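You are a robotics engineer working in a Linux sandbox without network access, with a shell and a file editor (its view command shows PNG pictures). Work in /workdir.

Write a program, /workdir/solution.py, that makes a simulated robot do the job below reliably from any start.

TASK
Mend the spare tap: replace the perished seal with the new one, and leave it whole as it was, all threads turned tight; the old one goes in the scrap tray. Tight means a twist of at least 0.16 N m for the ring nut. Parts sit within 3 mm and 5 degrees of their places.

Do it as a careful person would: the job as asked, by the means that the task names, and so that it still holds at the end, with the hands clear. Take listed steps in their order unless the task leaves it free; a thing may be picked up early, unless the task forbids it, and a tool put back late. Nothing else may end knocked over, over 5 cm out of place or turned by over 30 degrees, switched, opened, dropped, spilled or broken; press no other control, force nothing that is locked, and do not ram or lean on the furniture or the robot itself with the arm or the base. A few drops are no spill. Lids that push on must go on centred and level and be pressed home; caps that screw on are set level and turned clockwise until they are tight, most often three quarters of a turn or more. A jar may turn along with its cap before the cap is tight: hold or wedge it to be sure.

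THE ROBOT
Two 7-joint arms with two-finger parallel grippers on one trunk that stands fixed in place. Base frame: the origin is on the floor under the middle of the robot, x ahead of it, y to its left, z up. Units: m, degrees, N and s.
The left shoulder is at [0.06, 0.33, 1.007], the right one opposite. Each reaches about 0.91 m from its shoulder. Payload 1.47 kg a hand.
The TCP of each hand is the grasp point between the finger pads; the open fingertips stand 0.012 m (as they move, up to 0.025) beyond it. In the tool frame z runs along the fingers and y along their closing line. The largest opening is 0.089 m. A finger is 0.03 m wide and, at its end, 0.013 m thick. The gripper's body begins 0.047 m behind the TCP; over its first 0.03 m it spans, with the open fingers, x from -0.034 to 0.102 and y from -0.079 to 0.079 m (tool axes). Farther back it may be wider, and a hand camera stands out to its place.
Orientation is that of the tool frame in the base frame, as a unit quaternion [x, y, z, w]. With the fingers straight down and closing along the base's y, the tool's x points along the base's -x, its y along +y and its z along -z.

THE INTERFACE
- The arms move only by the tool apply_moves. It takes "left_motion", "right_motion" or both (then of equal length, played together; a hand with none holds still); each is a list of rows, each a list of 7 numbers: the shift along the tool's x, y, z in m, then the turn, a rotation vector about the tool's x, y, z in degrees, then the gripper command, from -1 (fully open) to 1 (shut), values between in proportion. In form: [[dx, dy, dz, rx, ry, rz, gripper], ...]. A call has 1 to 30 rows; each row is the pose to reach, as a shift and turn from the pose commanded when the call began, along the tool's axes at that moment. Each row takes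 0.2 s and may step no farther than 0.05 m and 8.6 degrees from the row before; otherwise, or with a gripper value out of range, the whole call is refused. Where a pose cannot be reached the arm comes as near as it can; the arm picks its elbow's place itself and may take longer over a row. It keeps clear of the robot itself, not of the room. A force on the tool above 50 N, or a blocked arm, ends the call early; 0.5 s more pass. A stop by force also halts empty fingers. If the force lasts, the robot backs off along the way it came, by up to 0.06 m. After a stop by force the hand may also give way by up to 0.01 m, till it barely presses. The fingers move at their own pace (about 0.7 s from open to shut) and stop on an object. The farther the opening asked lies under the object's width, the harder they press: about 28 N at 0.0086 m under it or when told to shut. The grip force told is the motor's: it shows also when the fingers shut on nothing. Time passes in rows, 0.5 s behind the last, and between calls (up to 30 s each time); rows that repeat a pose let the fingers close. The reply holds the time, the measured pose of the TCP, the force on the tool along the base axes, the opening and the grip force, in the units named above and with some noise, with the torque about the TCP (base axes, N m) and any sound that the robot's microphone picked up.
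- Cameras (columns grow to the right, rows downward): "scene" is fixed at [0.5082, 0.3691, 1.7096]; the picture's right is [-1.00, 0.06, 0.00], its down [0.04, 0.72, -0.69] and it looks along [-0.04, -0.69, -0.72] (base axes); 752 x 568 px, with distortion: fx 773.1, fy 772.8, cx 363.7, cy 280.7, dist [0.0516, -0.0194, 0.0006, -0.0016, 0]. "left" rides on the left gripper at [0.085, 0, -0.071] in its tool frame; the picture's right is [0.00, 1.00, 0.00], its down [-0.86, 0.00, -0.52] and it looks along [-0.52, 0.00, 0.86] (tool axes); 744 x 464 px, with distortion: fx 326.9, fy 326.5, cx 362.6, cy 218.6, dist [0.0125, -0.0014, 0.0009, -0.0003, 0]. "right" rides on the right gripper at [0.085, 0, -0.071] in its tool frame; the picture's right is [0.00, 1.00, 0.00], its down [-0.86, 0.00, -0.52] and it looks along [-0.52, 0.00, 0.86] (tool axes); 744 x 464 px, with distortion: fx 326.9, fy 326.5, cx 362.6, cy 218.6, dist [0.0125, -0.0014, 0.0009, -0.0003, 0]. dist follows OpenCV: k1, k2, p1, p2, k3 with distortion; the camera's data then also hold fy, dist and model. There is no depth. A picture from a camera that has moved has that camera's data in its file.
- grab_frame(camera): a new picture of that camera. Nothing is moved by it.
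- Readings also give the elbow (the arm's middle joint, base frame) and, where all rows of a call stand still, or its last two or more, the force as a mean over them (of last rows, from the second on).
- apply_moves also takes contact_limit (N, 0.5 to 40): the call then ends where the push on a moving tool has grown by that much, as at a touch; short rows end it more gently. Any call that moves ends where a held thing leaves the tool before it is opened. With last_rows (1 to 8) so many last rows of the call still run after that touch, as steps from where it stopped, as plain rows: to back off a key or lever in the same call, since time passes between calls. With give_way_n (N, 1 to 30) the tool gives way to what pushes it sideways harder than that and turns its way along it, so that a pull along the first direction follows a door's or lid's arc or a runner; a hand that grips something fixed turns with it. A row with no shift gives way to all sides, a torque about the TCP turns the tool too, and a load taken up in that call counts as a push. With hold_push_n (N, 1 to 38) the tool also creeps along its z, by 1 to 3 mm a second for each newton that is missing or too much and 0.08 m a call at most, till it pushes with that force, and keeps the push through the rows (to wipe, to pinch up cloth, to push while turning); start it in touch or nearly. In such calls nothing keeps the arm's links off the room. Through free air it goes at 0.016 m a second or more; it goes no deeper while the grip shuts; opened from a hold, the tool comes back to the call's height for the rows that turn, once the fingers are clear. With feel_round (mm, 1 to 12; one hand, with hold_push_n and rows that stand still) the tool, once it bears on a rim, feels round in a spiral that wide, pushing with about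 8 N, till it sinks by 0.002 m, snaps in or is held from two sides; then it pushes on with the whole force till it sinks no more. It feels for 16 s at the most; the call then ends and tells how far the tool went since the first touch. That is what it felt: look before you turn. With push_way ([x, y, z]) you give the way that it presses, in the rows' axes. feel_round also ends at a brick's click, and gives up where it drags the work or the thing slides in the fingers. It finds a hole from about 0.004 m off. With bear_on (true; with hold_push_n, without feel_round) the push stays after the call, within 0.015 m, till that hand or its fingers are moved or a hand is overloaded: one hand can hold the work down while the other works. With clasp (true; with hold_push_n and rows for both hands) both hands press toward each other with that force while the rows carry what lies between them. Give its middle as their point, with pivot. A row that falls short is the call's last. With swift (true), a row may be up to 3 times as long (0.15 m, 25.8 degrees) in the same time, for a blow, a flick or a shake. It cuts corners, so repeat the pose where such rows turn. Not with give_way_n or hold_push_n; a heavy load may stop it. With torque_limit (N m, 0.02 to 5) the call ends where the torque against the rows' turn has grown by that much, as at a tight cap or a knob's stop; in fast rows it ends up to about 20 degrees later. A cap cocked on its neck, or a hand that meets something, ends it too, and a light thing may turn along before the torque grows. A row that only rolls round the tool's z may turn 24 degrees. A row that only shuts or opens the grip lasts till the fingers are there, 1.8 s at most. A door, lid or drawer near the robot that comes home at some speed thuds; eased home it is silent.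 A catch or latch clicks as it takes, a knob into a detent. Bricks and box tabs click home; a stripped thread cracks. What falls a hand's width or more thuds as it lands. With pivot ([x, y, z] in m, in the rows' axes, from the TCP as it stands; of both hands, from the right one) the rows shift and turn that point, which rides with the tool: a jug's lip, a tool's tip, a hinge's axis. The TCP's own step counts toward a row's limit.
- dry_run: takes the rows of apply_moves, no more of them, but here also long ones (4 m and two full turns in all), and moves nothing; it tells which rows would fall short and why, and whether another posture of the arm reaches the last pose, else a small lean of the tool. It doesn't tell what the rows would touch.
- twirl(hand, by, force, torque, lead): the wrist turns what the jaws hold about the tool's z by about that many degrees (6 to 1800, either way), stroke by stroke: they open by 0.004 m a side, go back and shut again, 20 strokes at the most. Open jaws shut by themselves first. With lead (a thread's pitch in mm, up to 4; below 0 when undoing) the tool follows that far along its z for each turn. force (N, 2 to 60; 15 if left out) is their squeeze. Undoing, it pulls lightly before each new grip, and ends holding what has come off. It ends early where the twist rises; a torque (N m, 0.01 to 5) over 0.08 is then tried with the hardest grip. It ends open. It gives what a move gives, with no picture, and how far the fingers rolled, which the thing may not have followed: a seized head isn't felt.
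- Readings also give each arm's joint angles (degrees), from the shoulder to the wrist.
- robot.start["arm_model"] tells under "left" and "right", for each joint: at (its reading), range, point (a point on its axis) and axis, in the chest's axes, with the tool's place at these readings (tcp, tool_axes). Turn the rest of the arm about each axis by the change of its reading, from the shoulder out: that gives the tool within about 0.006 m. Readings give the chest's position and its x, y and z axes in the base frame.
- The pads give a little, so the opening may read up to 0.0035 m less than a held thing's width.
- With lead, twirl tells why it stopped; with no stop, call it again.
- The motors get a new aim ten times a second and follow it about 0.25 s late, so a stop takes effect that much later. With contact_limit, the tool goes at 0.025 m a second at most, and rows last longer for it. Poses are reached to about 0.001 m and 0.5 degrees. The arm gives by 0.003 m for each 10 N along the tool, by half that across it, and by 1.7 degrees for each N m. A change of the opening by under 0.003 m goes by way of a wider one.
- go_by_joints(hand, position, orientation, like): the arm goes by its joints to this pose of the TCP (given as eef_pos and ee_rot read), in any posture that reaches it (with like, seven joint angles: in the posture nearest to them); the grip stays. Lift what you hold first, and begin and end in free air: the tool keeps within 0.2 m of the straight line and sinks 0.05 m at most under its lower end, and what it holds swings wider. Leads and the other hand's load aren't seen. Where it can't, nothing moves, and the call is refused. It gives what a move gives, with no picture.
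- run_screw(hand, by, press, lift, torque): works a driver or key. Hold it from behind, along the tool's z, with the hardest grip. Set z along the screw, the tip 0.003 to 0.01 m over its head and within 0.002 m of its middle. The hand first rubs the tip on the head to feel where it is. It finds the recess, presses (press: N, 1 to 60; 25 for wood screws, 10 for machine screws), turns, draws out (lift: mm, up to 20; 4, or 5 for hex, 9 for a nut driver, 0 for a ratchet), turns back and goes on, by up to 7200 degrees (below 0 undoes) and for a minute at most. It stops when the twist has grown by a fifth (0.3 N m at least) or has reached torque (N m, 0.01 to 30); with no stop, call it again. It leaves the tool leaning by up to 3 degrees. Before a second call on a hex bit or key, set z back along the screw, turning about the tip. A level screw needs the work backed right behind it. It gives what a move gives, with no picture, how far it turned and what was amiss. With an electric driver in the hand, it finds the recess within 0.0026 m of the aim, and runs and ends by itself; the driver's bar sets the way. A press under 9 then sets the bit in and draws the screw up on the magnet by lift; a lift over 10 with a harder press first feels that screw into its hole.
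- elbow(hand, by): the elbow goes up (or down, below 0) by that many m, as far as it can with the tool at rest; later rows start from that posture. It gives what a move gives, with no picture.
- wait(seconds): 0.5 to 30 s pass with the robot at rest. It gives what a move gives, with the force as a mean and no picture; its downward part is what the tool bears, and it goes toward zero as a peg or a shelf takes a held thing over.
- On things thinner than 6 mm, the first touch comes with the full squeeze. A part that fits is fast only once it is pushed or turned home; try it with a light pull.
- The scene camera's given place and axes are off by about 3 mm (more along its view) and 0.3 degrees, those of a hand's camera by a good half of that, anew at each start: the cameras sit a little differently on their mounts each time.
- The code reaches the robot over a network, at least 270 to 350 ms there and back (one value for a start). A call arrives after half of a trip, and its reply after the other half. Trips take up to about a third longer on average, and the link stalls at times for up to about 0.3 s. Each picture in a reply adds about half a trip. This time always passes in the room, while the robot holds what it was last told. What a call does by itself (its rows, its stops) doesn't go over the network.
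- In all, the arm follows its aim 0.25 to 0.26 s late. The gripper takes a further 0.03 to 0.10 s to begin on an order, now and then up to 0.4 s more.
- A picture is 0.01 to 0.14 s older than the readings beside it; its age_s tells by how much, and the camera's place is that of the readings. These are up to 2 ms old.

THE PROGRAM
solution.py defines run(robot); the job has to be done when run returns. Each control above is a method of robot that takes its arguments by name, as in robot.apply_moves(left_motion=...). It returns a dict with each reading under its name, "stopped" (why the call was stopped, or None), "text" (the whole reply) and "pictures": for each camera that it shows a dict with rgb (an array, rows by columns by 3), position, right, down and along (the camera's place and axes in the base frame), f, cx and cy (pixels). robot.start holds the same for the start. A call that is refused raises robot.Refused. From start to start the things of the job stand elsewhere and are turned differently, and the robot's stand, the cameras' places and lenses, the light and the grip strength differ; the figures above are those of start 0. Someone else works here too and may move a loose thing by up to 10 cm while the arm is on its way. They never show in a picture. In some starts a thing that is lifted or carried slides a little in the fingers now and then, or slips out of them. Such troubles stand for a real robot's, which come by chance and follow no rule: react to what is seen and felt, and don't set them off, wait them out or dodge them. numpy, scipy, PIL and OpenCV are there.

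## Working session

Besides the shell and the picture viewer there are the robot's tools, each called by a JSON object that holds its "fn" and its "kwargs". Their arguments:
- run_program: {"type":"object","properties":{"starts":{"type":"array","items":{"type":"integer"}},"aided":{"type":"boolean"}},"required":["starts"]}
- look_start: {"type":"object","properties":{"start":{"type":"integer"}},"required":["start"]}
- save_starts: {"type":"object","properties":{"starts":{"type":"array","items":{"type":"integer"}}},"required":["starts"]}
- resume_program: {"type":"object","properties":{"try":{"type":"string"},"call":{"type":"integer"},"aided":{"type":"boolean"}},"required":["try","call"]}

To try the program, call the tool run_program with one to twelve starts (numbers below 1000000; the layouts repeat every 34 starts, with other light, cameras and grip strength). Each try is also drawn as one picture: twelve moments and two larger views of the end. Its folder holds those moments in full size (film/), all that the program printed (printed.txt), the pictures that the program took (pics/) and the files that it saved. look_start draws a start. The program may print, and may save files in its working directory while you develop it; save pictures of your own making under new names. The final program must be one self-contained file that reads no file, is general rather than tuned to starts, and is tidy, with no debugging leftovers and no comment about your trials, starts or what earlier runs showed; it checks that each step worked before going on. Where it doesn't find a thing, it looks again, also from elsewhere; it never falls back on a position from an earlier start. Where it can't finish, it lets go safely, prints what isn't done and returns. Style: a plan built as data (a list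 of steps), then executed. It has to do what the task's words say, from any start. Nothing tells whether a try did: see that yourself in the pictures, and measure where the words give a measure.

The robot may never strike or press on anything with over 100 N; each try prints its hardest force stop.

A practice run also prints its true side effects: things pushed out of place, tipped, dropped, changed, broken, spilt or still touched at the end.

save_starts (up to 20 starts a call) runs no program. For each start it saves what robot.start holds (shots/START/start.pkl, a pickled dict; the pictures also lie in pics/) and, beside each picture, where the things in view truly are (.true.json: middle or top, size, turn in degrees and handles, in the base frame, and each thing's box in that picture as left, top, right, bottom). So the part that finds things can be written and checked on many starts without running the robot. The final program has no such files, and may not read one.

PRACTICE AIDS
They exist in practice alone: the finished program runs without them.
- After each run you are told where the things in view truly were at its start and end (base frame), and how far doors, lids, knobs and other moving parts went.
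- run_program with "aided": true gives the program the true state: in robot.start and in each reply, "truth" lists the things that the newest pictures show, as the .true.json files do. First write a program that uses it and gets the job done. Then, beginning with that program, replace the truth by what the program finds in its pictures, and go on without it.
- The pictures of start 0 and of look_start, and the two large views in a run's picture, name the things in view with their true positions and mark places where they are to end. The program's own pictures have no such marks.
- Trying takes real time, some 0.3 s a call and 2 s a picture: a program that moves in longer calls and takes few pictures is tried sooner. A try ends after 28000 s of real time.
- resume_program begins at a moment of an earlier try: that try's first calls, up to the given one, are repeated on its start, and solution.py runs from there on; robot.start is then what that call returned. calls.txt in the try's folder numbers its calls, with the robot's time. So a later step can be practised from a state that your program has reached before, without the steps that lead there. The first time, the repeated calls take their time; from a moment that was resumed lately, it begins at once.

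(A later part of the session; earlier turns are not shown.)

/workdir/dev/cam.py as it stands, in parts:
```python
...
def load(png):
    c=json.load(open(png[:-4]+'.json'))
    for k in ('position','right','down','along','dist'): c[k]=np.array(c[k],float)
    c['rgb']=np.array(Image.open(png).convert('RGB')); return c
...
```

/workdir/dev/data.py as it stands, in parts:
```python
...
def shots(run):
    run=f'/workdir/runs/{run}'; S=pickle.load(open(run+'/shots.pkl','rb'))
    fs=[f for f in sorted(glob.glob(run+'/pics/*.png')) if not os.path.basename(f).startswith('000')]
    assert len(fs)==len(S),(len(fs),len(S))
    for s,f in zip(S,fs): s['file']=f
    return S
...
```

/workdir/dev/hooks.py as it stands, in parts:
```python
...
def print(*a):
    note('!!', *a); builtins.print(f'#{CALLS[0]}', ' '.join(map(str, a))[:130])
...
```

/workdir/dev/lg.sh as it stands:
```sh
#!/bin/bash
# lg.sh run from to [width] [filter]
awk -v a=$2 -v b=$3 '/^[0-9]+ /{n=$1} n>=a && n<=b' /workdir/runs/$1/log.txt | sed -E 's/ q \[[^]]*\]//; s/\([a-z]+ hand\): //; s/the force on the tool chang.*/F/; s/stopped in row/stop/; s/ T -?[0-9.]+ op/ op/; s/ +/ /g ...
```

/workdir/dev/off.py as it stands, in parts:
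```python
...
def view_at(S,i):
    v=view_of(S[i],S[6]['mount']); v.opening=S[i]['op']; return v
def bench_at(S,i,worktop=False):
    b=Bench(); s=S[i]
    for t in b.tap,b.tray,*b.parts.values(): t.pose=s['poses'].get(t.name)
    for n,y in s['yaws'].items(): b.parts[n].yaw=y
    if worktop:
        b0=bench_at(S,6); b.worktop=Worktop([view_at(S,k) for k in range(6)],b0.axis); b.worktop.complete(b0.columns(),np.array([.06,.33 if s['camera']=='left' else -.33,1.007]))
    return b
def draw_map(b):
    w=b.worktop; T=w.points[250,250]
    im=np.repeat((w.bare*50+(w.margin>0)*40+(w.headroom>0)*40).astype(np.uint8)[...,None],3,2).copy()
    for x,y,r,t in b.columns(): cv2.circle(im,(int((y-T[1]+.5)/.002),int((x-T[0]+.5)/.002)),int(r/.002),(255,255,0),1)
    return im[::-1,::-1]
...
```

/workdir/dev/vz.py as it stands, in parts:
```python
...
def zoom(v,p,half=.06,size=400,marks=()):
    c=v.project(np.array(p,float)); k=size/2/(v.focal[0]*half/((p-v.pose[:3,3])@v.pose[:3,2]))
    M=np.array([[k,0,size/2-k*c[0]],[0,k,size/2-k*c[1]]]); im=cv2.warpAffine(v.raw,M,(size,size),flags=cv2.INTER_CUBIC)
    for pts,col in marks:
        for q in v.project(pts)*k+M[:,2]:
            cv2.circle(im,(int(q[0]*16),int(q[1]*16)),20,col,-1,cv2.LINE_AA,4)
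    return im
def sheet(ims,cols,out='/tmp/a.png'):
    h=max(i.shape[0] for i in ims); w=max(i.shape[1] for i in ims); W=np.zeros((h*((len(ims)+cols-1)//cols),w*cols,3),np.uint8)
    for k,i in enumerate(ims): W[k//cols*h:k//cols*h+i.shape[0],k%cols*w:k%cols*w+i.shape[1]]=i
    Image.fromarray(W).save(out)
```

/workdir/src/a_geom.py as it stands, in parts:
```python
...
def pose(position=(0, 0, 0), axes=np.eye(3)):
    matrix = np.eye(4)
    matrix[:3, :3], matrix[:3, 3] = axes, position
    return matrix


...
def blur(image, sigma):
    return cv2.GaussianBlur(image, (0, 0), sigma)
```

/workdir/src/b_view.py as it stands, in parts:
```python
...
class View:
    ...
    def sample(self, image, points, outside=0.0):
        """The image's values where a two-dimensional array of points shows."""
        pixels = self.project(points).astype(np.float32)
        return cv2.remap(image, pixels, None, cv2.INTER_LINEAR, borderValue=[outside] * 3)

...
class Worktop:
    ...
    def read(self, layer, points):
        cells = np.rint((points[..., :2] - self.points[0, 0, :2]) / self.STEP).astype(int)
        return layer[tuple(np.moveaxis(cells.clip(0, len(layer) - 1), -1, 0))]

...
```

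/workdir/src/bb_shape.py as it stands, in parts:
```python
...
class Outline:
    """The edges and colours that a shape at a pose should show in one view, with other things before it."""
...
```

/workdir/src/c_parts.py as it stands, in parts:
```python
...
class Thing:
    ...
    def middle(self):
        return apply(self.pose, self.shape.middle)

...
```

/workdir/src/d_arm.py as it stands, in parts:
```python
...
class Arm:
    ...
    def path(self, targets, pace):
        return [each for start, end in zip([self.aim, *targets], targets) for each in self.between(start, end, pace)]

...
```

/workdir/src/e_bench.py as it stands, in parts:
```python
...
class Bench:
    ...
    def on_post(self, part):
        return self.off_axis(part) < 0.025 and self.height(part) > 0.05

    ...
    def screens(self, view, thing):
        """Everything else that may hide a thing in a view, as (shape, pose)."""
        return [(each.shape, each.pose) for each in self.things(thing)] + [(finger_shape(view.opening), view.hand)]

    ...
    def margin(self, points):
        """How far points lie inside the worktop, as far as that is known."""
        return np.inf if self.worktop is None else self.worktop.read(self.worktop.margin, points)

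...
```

```bash
cd /workdir; dev/lg.sh 020_start141 44 50 140 | head; echo; dev/lg.sh 029_start172 34 42 140| head -14; echo; dev/lg.sh 029_start171 103 109 140| head -12; echo;  dev/lg.sh 038_start180 119 126 140| head -12; echo; dev/lg.sh 039_start212 170 178 140| head -14; grep -c . runs/03[89]*/printed.txt runs/040*/printed.txt | head -30
```

```text
44 8 [0.4674 -0.2397 1.0066] y-139 l31 F [-0. -0.1 -0.6] op 0.038
45 p14 sight handle [0.4753 -0.2311 1.0025] t176 y-138.7 [0.52 1. 0.99 0.92] err [-0.1 2.6 -1.3] T175
 hold handle [-1.8 1.4 1.9] [0. -0. -0.7] True
46 0 hpol [0.4669 -0.24 1.0069] y-139 l32 F [-0.2 0.8 0.1] op 0.038
47 0 hpol [0.4673 -0.2401 1.007] y-139 l32 F [0.1 -0.4 -1.] op 0.038
48 24 [0.6149 -0.2716 1.0084] y-38 l61 F [0.1 -0.5 -0.4] op 0.0 stop 24 the held thing left the tool; the comm
!! Setback (take the handle off): stop 24 the held thing left the tool; the commanded pose is now the measured one
STEP take the handle off 2
49 1 [0.6148 -0.2718 1.0085] y-38 l61 F [0.1 0.1 0.2] op 0.0522
50 8 [0.6146 -0.2719 1.1242] y-38 l61 F [-0.4 -0.2 0.5] op 0.0522

34 15 c [0.439 -0.1601 1.0446] y30 l0 F [-0.2 0.2 -0.2] op 0.0738
35 1 [0.4392 -0.1604 1.0448] y30 l0 F [-0.1 -0.1 0.1] op 0.0552
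36 17 c [0.4392 -0.16 1.1001] y30 l0 F [-0.1 -0. 0.] op 0.0552 heard: pop
37 p10 sight shroud [0.4399 -0.1599 1.0748] t0 y-0.0 [0.54 0.85 1. 0.88] err [-0.1 0.1 -0.7] T0
 hold shroud [-0. 0.2 -1.] [0. -0. 0.] False
38 19 [0.413 0.0286 1.0683] y-20 l1 F [-0.5 0.5 -0.8] op 0.0 stop 15 the held thing left the tool; the comm
!! Setback (take the shroud off): stop 15 the held thing left the tool; the commanded pose is now the measured one
STEP take the shroud off 1
39 1 [0.4135 0.0271 1.0686] y-20 l1 F [0. -0. 0.1] op 0.0702 heard: thud
40 4 [0.4139 0.0272 1.1048] y-20 l1 F [0.2 -0. 0.5] op 0.0702
41 p11 sight shroud None
42 0 hpol [0.4134 0.0278 1.1045] y-20 l1 F [-0.8 0.5 -0.8] op 0.0702

103 14 c [0.4906 -0.0606 1.0336] y60 l0 F [-0.1 -0.2 -0.4] op 0.0665
104 1 [0.4907 -0.0606 1.0337] y60 l0 F [0. 0.4 -0.2] op 0.0475
105 19 c [0.4904 -0.0608 1.0983] y60 l0 F [-0.1 -0.1 -0.] op 0.0475
106 p16 sight slip ring [0.4911 -0.0601 1.0746] t0 y0.0 [0.56 0.97 1. 0.94] err [1.1 -0.1 -0.4] T1
 hold slip ring [0.9 0.3 -1.2] [-0. -0. -0.] False
107 21 [0.4147 0.149 1.0266] y90 l1 F [-0.1 0.1 0.1] op 0.0002 heard: thud stop 21 the held thing left the tool; the comm
!! Setback (take the slip ring off): stop 21 the held thing left the tool; the commanded pose is now the measured one
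STEP take the slip ring off 1
108 1 [0.4147 0.149 1.0266] y90 l1 F [0.2 0.2 0.2] op 0.0623
109 3 [0.4149 0.1491 1.0425] y90 l1 F [-0.2 0. 0.2] op 0.0623

119 2 [0.5859 -0.0049 1.0563] y-92 l12 F [-1.1 1.3 -0.2] op 0.0391
120 14 c [0.5858 -0.005 1.0112] y-92 l12 F [-0.4 0.1 0.1] op 0.0391
121 1 [0.586 -0.005 1.0114] y-92 l12 F [0.2 0.2 0.] op 0.0213
INDUCED skew [-1.0887 -0.5639 0.]
122 3 c [0.5856 -0.0053 1.0115] y-92 l12 F [2.6 0.7 -0.] op 0.0213
123 30 c [0.5848 -0.005 1.0416] y-92 l12 F [0. 0. -1.] op 0.0 stop 12 the held thing left the tool; the comm
!! Setback (take the spout off): stop 12 the held thing left the tool; the commanded pose is now the measured one
STEP take the spout off 1
124 1 [0.5848 -0.0051 1.0413] y-92 l12 F [-0. 0.1 -0.1] op 0.035
125 6 [0.5851 -0.0047 1.1044] y-92 l12 F [-0.3 0.2 0.2] op 0.035
126 p19 sight spout [0.5879 -0.0603 0.9969] t0 y89.9 [0.19 0.61 0.98 0.44] err [-2. -0.8 30.] T1

170 2 [0.5396 0.0466 0.9839] y-2 l7 F [0.1 -0.1 0.1] op 0.0384
171 14 c [0.539 0.0469 0.9398] y-2 l7 F [0.3 0.4 -0.1] op 0.0384
172 1 [0.539 0.047 0.9398] y-1 l7 F [-0.2 -0.1 -0.3] op 0.0207
173 9 [0.5393 0.0465 1.0347] y-1 l7 F [-0.1 0.1 -2.3] op 0.0207
174 p30 sight spout [0.599 0.0456 0.9965] t6 y179.6 [0.52 0.92 0.91 0.88] err [0.2 -0.8 -0.8] T7
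 hold spout [-0.1 -0.6 0.5] [0. 0. -1.3] False
175 18 [0.5177 0.0271 1.1179] y-35 l4 F [0.5 -0.5 0.] op 0.0 heard: thud stop 9 the held thing left the tool; the comma
!! Setback (put the spout back): stop 9 the held thing left the tool; the commanded pose is now the measured one
STEP put the spout back 1
176 1 [0.5182 0.0276 1.1177] y-35 l4 F [-0.1 -0.2 -0.1] op 0.0348
177 5 [0.5183 0.0266 1.1697] y-35 l4 F [-0.7 0.1 0.2] op 0.0348
178 p31 sight spout None
runs/038_start175/printed.txt:1
runs/038_start180/printed.txt:3
runs/038_start183/printed.txt:2
runs/039_start208/printed.txt:3
runs/039_start212/printed.txt:2
runs/039_start219/printed.txt:2
runs/039_start220/printed.txt:1
runs/039_start221/printed.txt:2
runs/039_start222/printed.txt:2
runs/040_start223/printed.txt:3
runs/040_start224/printed.txt:1
runs/040_start225/printed.txt:2
runs/040_start226/printed.txt:0
runs/040_start227/printed.txt:2
runs/040_start229/printed.txt:1
runs/040_start230/printed.txt:1
runs/040_start231/printed.txt:1
runs/040_start232/printed.txt:2
runs/040_start233/printed.txt:2
```

```bash
cd /workdir; export OMP_NUM_THREADS=1 OPENBLAS_NUM_THREADS=1; cat > /tmp/v1.py <<'E'
exec(open('/workdir/dev/off.py').read())
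S=shots('041_start235')
ims=[]
for i in (20,23,25,28,41,44,46,48):
    v=view_at(S,i); t=S[i]['truth'].get('tap handle')
    ims.append(zoom(v,np.array(t['centre']),.075,320))
sheet(ims,4)
E
python3 /tmp/v1.py
```

```text
(no output)
```

View /tmp/a.png

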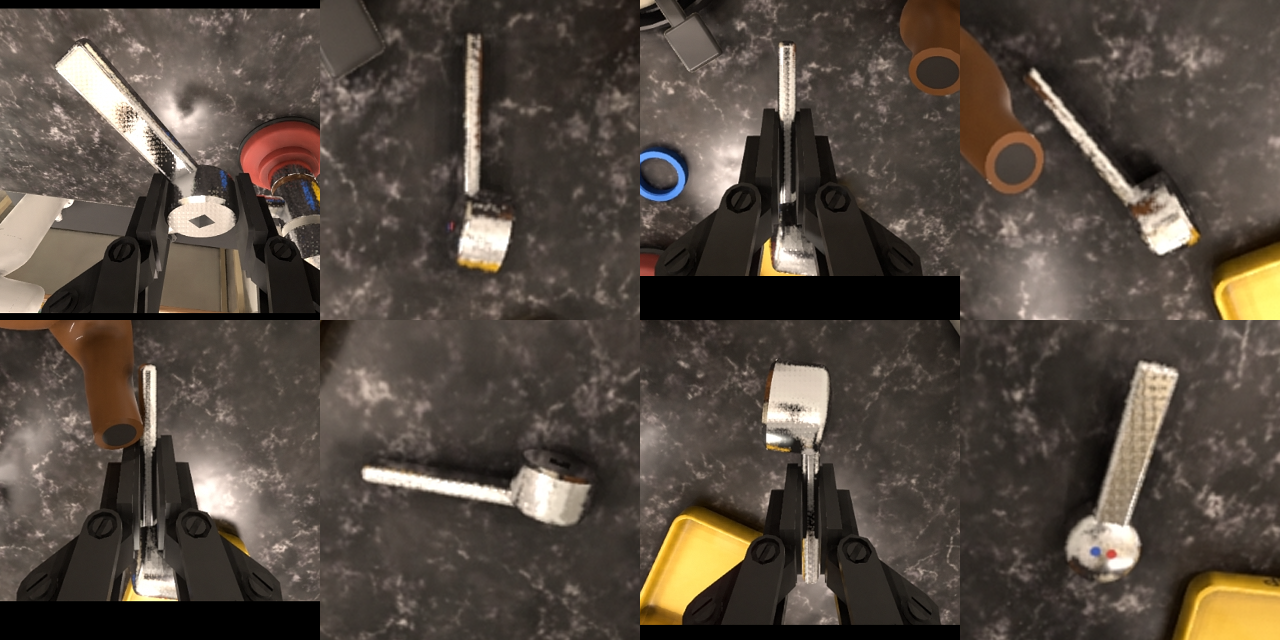

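```bash
cd /workdir; export OMP_NUM_THREADS=1 OPENBLAS_NUM_THREADS=1; cat > /tmp/v1.py <<'E'
exec(open('/workdir/dev/off.py').read())
S=shots('041_start235')
b=bench_at(S,28,True)
for p in [(0.6052,-0.3109),(0.58,-0.39),(0.62,-0.41),(0.58,-0.466),(0.49,-0.435)]:
    print(p,b.margin(np.r_[p,0.9]))
im=draw_map(b).copy(); w=b.worktop; T=w.points[250,250]
for x,y in [(0.6052,-0.3109),(0.58,-0.39),(0.58,-0.466),(0.49,-0.435)]:
    cv2.circle(im,(500-int((y-T[1]+.5)/.002),500-int((x-T[0]+.5)/.002)),3,(255,0,0),-1)
ims=[im]
for i in range(5):
    v=view_at(S,i); ims.append(v.sample(v.raw,w.points)[::-1,::-1])
sheet(ims,3)
E
python3 /tmp/v1.py
```

```text
(0.6052, -0.3109) 0.1000199980003999
(0.58, -0.39) 0.128
(0.62, -0.41) 0.08982204629154247
(0.58, -0.466) 0.1232233744059949
(0.49, -0.435) 0.12712198865656563
```

View /tmp/a.png

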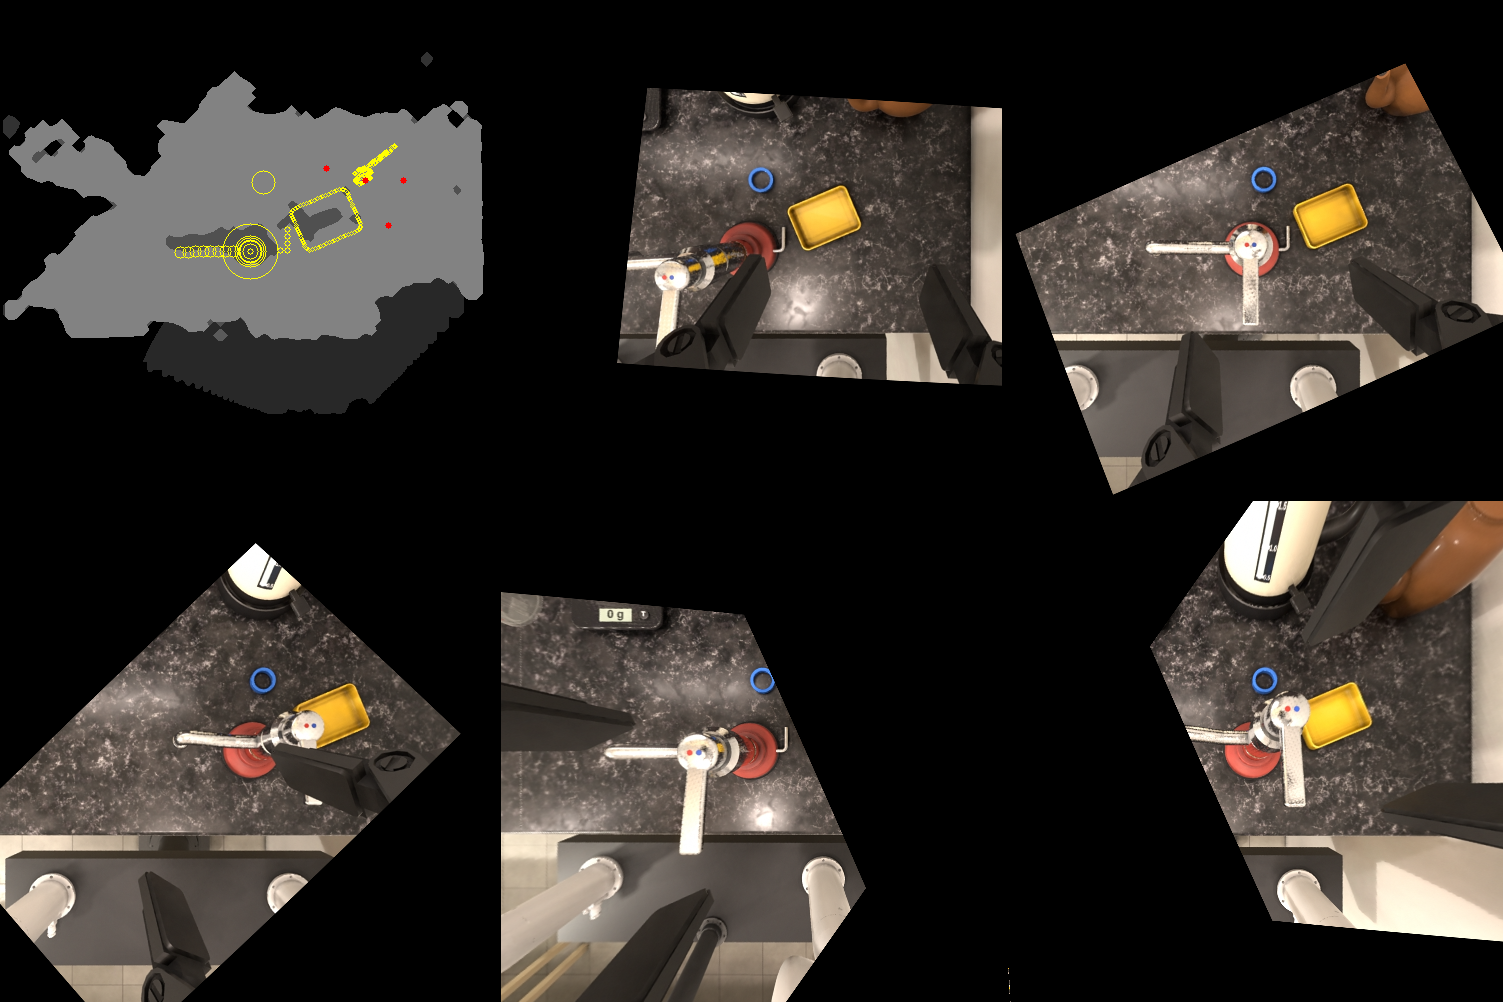

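```bash
cd /workdir; ls runs/041_start204; export OMP_NUM_THREADS=1 OPENBLAS_NUM_THREADS=1; grep -h "sight ring nut" runs/03[89]*/log.txt runs/04*/log.txt | sed -E 's/ +/ /g; s/\[ /[/g' | awk '{print $6,$7,$9,$10,$11,$12,$14,$15,$16}' | sort | awk '$1>"1.00" && $1<"1.04"' | head -70 | column -c 200
```

```text
calls.txt
film
film.png
log.txt
pics
printed.txt
shots.pkl
solution.pybash: column: command not found
```

```bash
cd /workdir; export OMP_NUM_THREADS=1 OPENBLAS_NUM_THREADS=1; cat > /tmp/v1.py <<'E'
exec(open('/workdir/dev/off.py').read())
S=shots('041_start235')
ims=[]
for i in (81,82,87,89,97):
    v=view_at(S,i); p=np.array([.44,-.16,1.02]) if i<95 else np.array([.49,-.3,.91])
    ims.append(zoom(v,p,.05,260))
S=shots('041_start216')
for i in (11,12,13):
    v=view_at(S,i); ims.append(zoom(v,np.array([.584,-.071,1.05]),.06,260)); print(S[i]['truth'].get('tap shroud'), S[i]['poses']['tap'][:3,3])
S=shots('040_start230')
for i,s in enumerate(S):
    t=s['truth'].get('ring nut')
    if t and t['centre'][2]>1.0 and i>30 and s['held'] is None and len(ims)<12: ims.append(zoom(view_at(S,i),np.array(t['centre']),.05,260))
sheet(ims,4)
E
python3 /tmp/v1.py; cat dev/reg.py dev/regc.py dev/mock.py dev/fall.py
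```

```text
{'name': 'tap shroud', 'centre': [0.584, -0.071, 1.05], 'size': [0.056, 0.056, 0.031], 'yaw': -92.0, 'tilt': 39, 'foot_top_z': [1.016, 1.085]} [ 0.5905 -0.0597  0.9006]
{'name': 'tap shroud', 'centre': [0.584, -0.071, 1.05], 'size': [0.056, 0.056, 0.031], 'yaw': -92.0, 'tilt': 39, 'foot_top_z': [1.016, 1.085]} [ 0.5905 -0.0597  0.9006]
{'name': 'tap shroud', 'centre': [0.584, -0.071, 1.05], 'size': [0.056, 0.056, 0.031], 'yaw': -92.0, 'tilt': 39, 'foot_top_z': [1.016, 1.085]} [ 0.5905 -0.0597  0.9006]
"""regression of confirm / in_fingers on stored pictures: reg.py out.pkl run..."""
exec(open('/workdir/dev/off.py').read()); VERBOSE[0]=False
h=open('/workdir/dev/hooks.py').read(); exec(h[h.index('TRUE ='):h.index('THINGS, SHOTS')])
LAST=[]
def note_sighting(t,s): LAST[:]=[s]
out={}
for run in sys.argv[2:]:
    S=shots(run); L=open(f'/workdir/runs/{run}/log.txt').read()
    for m in re.finditer(r'\d+ pic (\d+)\n   sight ([a-z ]+?) \[.*\n(   hold)?(   heading)?',L):
        i,name=int(m[1]),m[2]
        if i<6 or m[4]: continue
        b=bench_at(S,i); v=view_at(S,i); p=b.parts.get(name,b.tray); t=S[i]['truth'].get(TRUE[name])
        if not t or p.pose is None: continue
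        err=lambda P:(apply(P,np.array(OFF.get(name,[0,0,p.bulk[0][3]/2])))-t['centre'])*1000
        if m[3]:
            if p.round: continue
            start=v.hand@S[i]['hold']; b.in_fingers(v,p,start)
        else:
            if np.linalg.norm(err(p.pose))>7 or b.on_post(p): continue
            p.pose=pose(heading(i*77.)*.003)@p.pose; b.confirm([v],p)
        s=LAST[0]
        if s: out[run,i,name,'held' if m[3] else 'lies']=(err(s.pose),s.edges,s.colour,s.merit)
pickle.dump(out,open(sys.argv[1],'wb'))
import pickle,sys,numpy as np
np.set_printoptions(precision=2,suppress=True)
A,B=(pickle.load(open(f,'rb')) for f in sys.argv[1:3])
for g in sorted({k[2:] for k in A}):
    ks=[k for k in A if k[2:]==g and k in B]
    print(g,len(ks),*('| err %.2f max %.1f merit %.2f min %.2f'%(np.mean([np.linalg.norm(X[k][0]) for k in ks]),max(np.linalg.norm(X[k][0]) for k in ks),np.mean([X[k][3] for k in ks]),min(X[k][3] for k in ks)) for X in (A,B)))
for k in A:
    if k in B and np.linalg.norm(A[k][0]-B[k][0])>1.2: print(k,A[k][0],np.array(A[k][1:]),B[k][0],np.array(B[k][1:]))
"""planner test: the real Job with a fake arm and no perception, on a real worktop map moved to each layout"""
import sys,json,pickle,time,glob
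exec(open('/workdir/dev/off.py').read()); VERBOSE[0]=False
def note_sighting(*a): pass
class R:
    Refused=KeyError
    def __init__(s,st): s.start=st
def layout(s):
    th={}
    for c in ['scene','left','right']:
        for t in json.load(open(f'/workdir/shots/{s}/pics/000_{c}.true.json'))['things']: th[t['name']]=t
    return th
def real_map(run):
    import os; f=f'/workdir/dev/maps/map_{run}.npy'
    if not os.path.exists(f): np.save(f,bench_at(shots(run),8,True).worktop.margin>0)
    return np.load(f)
class Fake(Arm):
    def send(s,rows,**o):
        j=s.job; a=s.aim; s.calls+=1
        for r in rows:
            h=a@nudge(np.array(r))
            if 'contact_limit' in o and j.held and h[2,3]<a[2,3]:
                P=h@j.hold; near=np.hypot(*(P[:2,3]-j.bench.axis[:2]))<.02
                floor=.9+j.held.seat+THREAD_LENGTH*(j.held.name=='ring nut') if near else .9+P[2,3]-apply(P,j.held.shape.faces)[...,2].min()
                if P[2,3]<floor-.0005: s.aim=raised(h,floor-P[2,3]); s.snapped=True; return True
            s.aim=h; s.rows+=1; s.q=s.follow(s.q,h); L=s.linkage(s.q); e=s.hand_sign*(s.shoulder-L[2][3])[1]
            if s.q[5]<s.q6[0]: s.q6=(round(s.q[5]),s.step[1],round(np.linalg.norm(swing_and_yaw(h)[0])))
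            if e>s.eo[0]: s.eo=(round(float(e),3),s.step)
            if (s.q<s.model['range'][:,0]).any() or (s.q>s.model['range'][:,1]).any(): s.lim.add((str(s.step),int(np.argmax(np.maximum(s.model['range'][:,0]-s.q,s.q-s.model['range'][:,1])))+1))
            if j.bench.worktop is None: continue
            wall=((L[2][3:]-j.bench.axis)@s.right).max()
            if wall>s.wall[0]: s.wall=(round(float(wall),3),s.step[1],'j%d'%(4+((L[2][3:]-j.bench.axis)@s.right).argmax()),'l%d'%np.linalg.norm(swing_and_yaw(h)[0]),'held' if j.held else '')
            if not s.reaches(h): s.far+=1
            c=np.maximum(*j.gaps(apply(h,hand_points(j.width if j.held else round(j.width+.014,3))),j.held or s.target)).min()
            if c<s.worst[0]: s.worst=(round(float(c),3),s.step)
        return False
    def set_opening(s,o): s.op=o
    def reading(s,n): return s.q if n=='joint angles' else Arm.reading(s,n)
    def change_posture(s,t,like): s.q=np.array(like); s.aim=t; s.tucks+=1
    def look(s):
        v=type('V',(),{})(); v.hand=s.aim; v.pose=s.aim@s.camera; v.opening=s.opening; return v
    opening=property(lambda s:s.job.width if s.op==0 else s.op)
    measured=property(lambda s:s.aim if hasattr(s,'aim') else Arm.measured.fget(s))
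def setup(s,run='017_start67'):
    st=pickle.load(open(f'/workdir/shots/{s}/start.pkl','rb')); th=layout(s); j=Job(R(st)); b=j.bench
    T=np.r_[th['perished seal']['centre'][:2],.9]; rot=45 if T[1]>0 else 0
    j.arm=a=Fake(R(st),'left' if rot else 'right'); a.job=j; a.rows=a.far=a.calls=0; a.worst=(1,''); a.wall=(0,''); a.op=.089; a.right=heading(rot-90)
    a.tucks=0; a.q6=(180,); a.eo=(0,''); a.lim=set(); a.step='survey'; a.target=None; azimuth=a.azimuth(T)
    src=open('/workdir/src/h_job.py').read(); import textwrap
    exec(textwrap.dedent(src[src.index('        arm.unfold('):src.index('        arm.mount, level')]),dict(globals(),arm=a,stand=T,azimuth=azimuth,views=[],self=j))
    b.tap.pose=upright(T,90+rot); b.tray.pose=upright(np.r_[th['scrap']['top'][:2],.9],th['scrap']['yaw'])
    b.parts['spout'].yaw=90+rot; b.parts['handle'].yaw=180+rot
    for p in b.parts.values(): p.pose=b.seat(p)
    b.parts['new seal'].pose=upright(np.r_[th['new seal']['centre'][:2],.9])
    w=b.worktop=Worktop.__new__(Worktop); w.points=grid(T,.5,.002); w.bare=real_map('017_start58' if rot else run); w.complete(b.columns(),a.shoulder)
    b.sight_post=lambda *x:None; b.in_fingers=lambda *x:False; b.confirm=lambda *x:True; b.sight_heading=lambda *x:True
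    j.unscrew=lambda p:None; j.screw_on=lambda p:True
    return j,a,b,th
def mock(s,run):
    j,a,b,th=setup(s,run); log=[]; best=j.best
    def logged(options,but,*x):
        o=best(options,but,*x)
        if o.hands and but and but.name=='old seal' and not a.calls==j.__dict__.get('lc'): j.lc=a.calls; sw=swing_and_yaw(o.hands[0])[0]; np.linalg.norm(sw)>1 and log.append('l%d@%d'%(np.linalg.norm(sw),wrap(bearing(o.hands[0][:3,2])-a.azimuth(o.hands[0][:3,3]))))
        if o.room<.006: log.append((a.step[0][:4],but and but.name,round(o.room*1000) if o.hands else None))
        return o
    j.best=logged; t0=time.time(); snap=None
    j.keep_berth()
    for words,step,*n in PLAN[1:]:
        a.step=(step.__name__,n); a.target=b.parts[n[0]] if n else None
        try: step(j,*(b.parts[x] for x in n))
        except Setback as e: print('  FAIL',a.step,repr(e)); break
        if words=='take the spout off': snap=draw_map(b)
    print(s,'rows',a.rows,'far',a.far,'tucks',a.tucks,'elbow',a.eo[0],'q6',a.q6,'wall',a.wall,a.lim or '','worst',a.worst if a.worst[0]<.003 else '','t %.1f'%(time.time()-t0),log,flush=True)
    return cv2.resize((draw_map(b) if snap is None else snap)[100:380,100:500],None,fx=.7,fy=.7,interpolation=cv2.INTER_AREA)
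if __name__=='__main__':
    ss=[int(x) for x in sys.argv[1:]] or range(34)
    sheet([mock(s,['017_start100','017_start67'][s%2]) for s in ss],6,f'/tmp/m{ss[0]}.png')
"""planner test for fallen parts"""
exec(open('/workdir/dev/mock.py').read().split("if __name__")[0])
def settle_down(p,rng):
    up=p.pose[2,:3]; ang=[np.degrees(np.arccos(np.clip(up@r[2,:3],-1,1))) for r in p.rests]
    if p.round:
        t=np.degrees(np.arccos(np.clip(up[2],-1,1))); k=0 if t<50 else (1 if t>135 else 2) if p.name=='shroud' else 0
    else:
        ang=np.array(ang[:4]); ang[0]+=5; k=int(np.argmin(ang))
    r=p.rests[k]; A=p.pose[:3,:3]@r[:3,:3].T
    if p.round and k==2: yaw=bearing(p.pose[:3,2])-bearing(r[:3,2])
    else: yaw=np.degrees(np.arctan2(A[1,0]-A[0,1],A[0,0]+A[1,1]))
    m=p.middle
    if k: yaw+=rng.normal()*(50 if p.name=='handle' else 10); m=m+rng.normal(size=3)*.015
    p.pose=upright(np.r_[m[:2],.9],yaw)@r
    return k
def trial(name,seed):
    rng=np.random.default_rng(seed); s=int(rng.integers(34)); j,a,b,th=setup(s,['017_start100','017_start67'][s%2]); j.keep_berth()
    order=['handle','shroud','ring nut','slip ring','spout']
    for n in order[:order.index(name)] if name in order else order:
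        q=b.parts[n]; hold=np.linalg.inv(min(grips(q),key=lambda g:g[0])[1]); q.pose=j.choose_spot(q,hold,q.rests[0])@hold
    p=b.parts[name]; hold=np.linalg.inv(next(grips(p))[1]); goal=(j.choose_spot(p,hold,p.rests[0])@hold)[:3,3]
    cols=b.columns(p)
    while True:
        k=int(rng.integers(len(p.rests))); c=b.axis+rng.random()*(goal-b.axis)+rng.normal(size=3)*.06; c[2]=.9
        P=upright(c,rng.random()*360)@p.rests[k]; pts=apply(P,p.shape.spots)
        gap=np.maximum(cdist(pts[:,:2],cols[:,:2])-cols[:,2],pts[:,2:]-cols[:,3]).min()
        if gap>0 and b.worktop.read(b.worktop.margin,pts).min()>0: break
    p.pose=P; log=[]; a.unfold(tool(b.axis+[-.1,-.1,.28],a.azimuth(b.axis))); a.lim=set(); a.step=name; a.target=p; a.worst=(1,''); a.wall=(0,'')
    cg=j.choose_grip; best=j.best; last=[None]
    def logged(*x): last[0]=best(*x); return last[0]
    def grip(part):
        h=cg(part); log.append('g%d%s'%(round(1000*j.clearance(h,j.width+.009,part)),'m'*j.makeshift)); return h
    j.choose_grip=grip
    def hunt(t): log.append('t%d>%d'%(tilt_of(t.pose),settle_down(t,rng)))
    j.hunt=hunt; res='ok'
    try: j.fetch(p)
    except Setback as e: res=str(e)
    bad=res!='ok' or a.worst[0]<-.004 or a.wall[0]>.305
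    print('BAD' if bad else '   ',name,seed,'L',s,'rest',k,'at',((c-b.axis)[:2]*100).round(),'gap %d'%(gap*1000),*log,res,'worst',a.worst[0],*(('wall',a.wall[0],*a.wall[2:]) if a.wall[0]>.3 else ()),[x[1] for x in a.lim] or '',flush=True)
    return bad
if __name__=='__main__':
    n=sum(trial(sys.argv[1],i) for i in range(int(sys.argv[2]),int(sys.argv[3]))); print('bad',n)
```

View /tmp/a.png

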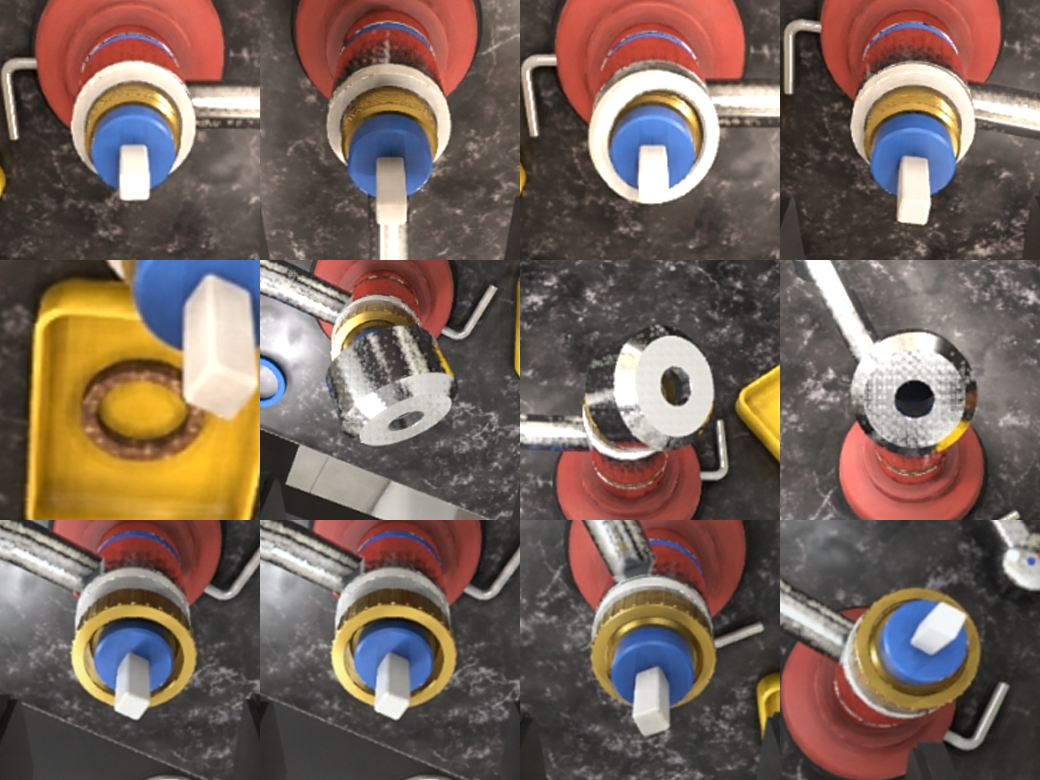

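```bash
cd /workdir; grep -h "sight ring nut" runs/03[89]*/log.txt runs/040*/log.txt runs/041_start2[02]*/log.txt | sed -E 's/ +/ /g; s/\[ /[/g; s/[][]//g' | awk '$6>1.00 && $6<1.04 {printf "%s %s e%s c%s v%s dz%s | ", $6,$7,$9,$10,$11,$16}'
```

```text
1.027 t0 e0.67 c1. v0.87 dz-1. | 1.0178 t0 e0.54 c1. v0.76 dz-1.2 | 1.027 t0 e0.74 c1. v0.89 dz-1. | 1.0182 t0 e0.71 c0.97 v0.81 dz-0.8 | 1.0278 t0 e0.75 c1. v0.88 dz-0.2 | 1.0189 t0 e0.64 c0.98 v0.79 dz-0.1 | 1.0271 t0 e0.8 c0.99 v0.88 dz-0.9 | 1.0186 t0 e0.57 c1. v0.79 dz-0.4 | 1.0026 t0 e0.6 c0.71 v1. dz-1.4 | 1.0272 t0 e0.75 c1. v0.87 dz-0.8 | 1.018 t0 e0.75 c0.99 v0.8 dz-1. | 1.0283 t1 e0.72 c1. v0.96 dz0.3 | 1.0287 t1 e0.65 c1. v0.86 dz0.7 | 1.0285 t0 e0.73 c1. v0.89 dz0.5 | 1.0197 t0 e0.64 c1. v0.79 dz0.7 | 1.0278 t0 e0.75 c1. v0.87 dz-0.2 | 1.0189 t0 e0.65 c1. v0.75 dz-0.1 | 1.0277 t0 e0.76 c1. v0.86 dz-0.3 | 1.0188 t0 e0.65 c0.99 v0.79 dz-0.2 | 1.0292 t0 e0.8 c0.99 v0.89 dz1.2 | 1.0202 t0 e0.62 c1. v0.77 dz1.2 | 1.0274 t0 e0.68 c1. v0.87 dz-0.6 | 1.0186 t0 e0.56 c1. v0.8 dz-0.4 | 1.0285 t0 e0.75 c1. v0.88 dz0.5 | 1.0197 t0 e0.7 c0.99 v0.79 dz0.7 | 1.0276 t0 e0.78 c1. v0.86 dz-0.4 | 1.0187 t0 e0.68 c1. v0.81 dz-0.3 | 1.0271 t0 e0.76 c1. v0.86 dz-0.9 | 1.0184 t0 e0.63 c0.98 v0.75 dz-0.6 | 1.0283 t0 e0.77 c1. v0.87 dz0.3 | 1.0199 t0 e0.67 c0.99 v0.81 dz0.9 | 1.0063 t0 e0.8 c1. v0.99 dz1.3 | 1.0291 t0 e0.71 c1. v0.89 dz1.1 | 1.0204 t0 e0.57 c1. v0.8 dz1.4 | 1.0278 t0 e0.69 c1. v0.86 dz-0.2 | 1.0192 t0 e0.64 c0.99 v0.79 dz0.2 | 1.0269 t0 e0.71 c1. v0.87 dz-1.1 | 1.0186 t0 e0.58 c0.99 v0.8 dz-0.4 | 1.0266 t0 e0.73 c1. v0.86 dz-1.4 | 1.0176 t0 e0.84 c0.95 v0.8 dz-1.4 | 1.0271 t0 e0.87 c1. v0.87 dz-0.9 | 1.019 t0 e0.66 c0.94 v0.8 dz0. | 1.0277 t0 e0.79 c1. v0.87 dz-0.3 | 1.0194 t0 e0.72 c0.99 v0.79 dz0.4 | 
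```

```bash
cd /workdir; export OMP_NUM_THREADS=1 OPENBLAS_NUM_THREADS=1; cat > /tmp/v1.py <<'E'
exec(open('/workdir/dev/off.py').read())
import os
out={'nut':[],'slip':[],'tray':[]}
for run in sorted(os.listdir('runs')):
    if run[:3] not in ('038','039','040') or not os.path.exists(f'runs/{run}/shots.pkl'): continue
    S=shots(run); n=0
    for i,s in enumerate(S):
        if i<8 or i%2: continue
        b=bench_at(S,i); v=None
        for key,thing,tn,col in (('nut',b.parts['ring nut'],'ring nut','brass'),('slip',b.parts['slip ring'],'slip ring','white'),('tray',b.tray,'scrap tray','yellow')):
            t=s['truth'].get(tn)
            if not t or thing.pose is None or np.linalg.norm(thing.middle[:2]-t['centre'][:2])>.002: continue
            if b.on_post(thing) and s['held']!=thing.name and i<20: continue
            v=v or view_at(S,i)
            if np.linalg.norm(v.pose[:3,3]-thing.middle)>.3: continue
            o=Outline(v,thing.shape,thing.pose,b.screens(v,thing))
            if col in o.spots and len(o.spots[col])>25:
                out[key].append((run,i,v.sample(blur(v.rgb,.7),o.spots[col][None])[0]))
pickle.dump(out,open('/tmp/cols.pkl','wb'))
E
time python3 /tmp/v1.py; cat > /tmp/v2.py <<'E'
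import pickle,numpy as np
np.set_printoptions(precision=2,suppress=True,linewidth=200)
o=pickle.load(open('/tmp/cols.pkl','rb'))
def old(r,g,b): return np.maximum(np.minimum((g-b)/(g+20)-0.03,g/200-0.3)/0.15,(g-180)/30)
def a(r,g,b): return np.minimum((g-b)/(g+20)-0.03,g/200-0.3)/0.15
def c(r,g,b):
    y=(g-b)/(g+20); return np.min([y-0.06,g/200-0.3,0.72-y],0)/0.12
for k,L in o.items():
    print(k,len(L),'yellowness',np.percentile([np.median((x[:,1]-x[:,2])/(x[:,1]+20)) for *_,x in L],[0,2,10,50,90,98,100]))
    for f in old,a,c: print('   ',f.__name__,np.percentile([np.clip(f(*x.T),0,1).mean() for *_,x in L],[0,2,10,50,90,98,100]))
for run,i,x in o['nut']:
    if np.clip(c(*x.T),0,1).mean()<.55: print(run,i,np.median(x,0),np.clip(old(*x.T),0,1).mean().round(2),np.clip(c(*x.T),0,1).mean().round(2))
E
python3 /tmp/v2.py
```

```text
nut 127 yellowness [-0.03  0.1   0.27  0.43  0.44  0.45  0.46]
    old [0.64 0.75 0.83 0.94 1.   1.   1.  ]
    a [0.03 0.4  0.68 0.92 1.   1.   1.  ]
    c [0.01 0.37 0.67 0.92 1.   1.   1.  ]
slip 133 yellowness [-0.08 -0.07 -0.03  0.01  0.03  0.03  0.05]
    old [0.09 0.15 0.22 0.46 0.75 0.87 0.94]
    a [0.   0.   0.   0.03 0.16 0.25 0.32]
    c [0.   0.   0.   0.01 0.14 0.25 0.31]
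tray 123 yellowness [0.39 0.4  0.46 0.53 0.64 0.66 0.67]
    old [0.65 0.73 0.76 0.9  0.97 1.   1.  ]
    a [0.65 0.73 0.76 0.9  0.97 1.   1.  ]
    c [0.39 0.41 0.55 0.72 0.81 0.88 0.92]
039_start208 42 [220.38 223.11 165.84] 0.87 0.54
039_start221 24 [241.26 254.19 262.59] 0.97 0.04
039_start222 44 [209.05 192.58 146.17] 0.91 0.51
040_start225 26 [228.56 228.35 174.55] 0.96 0.55
040_start229 14 [227.61 229.07 209.3 ] 0.83 0.22
040_start230 14 [247.79 255.08 256.46] 0.97 0.01
real	2m0.110s
user	1m52.051s
sys	0m4.546s
```

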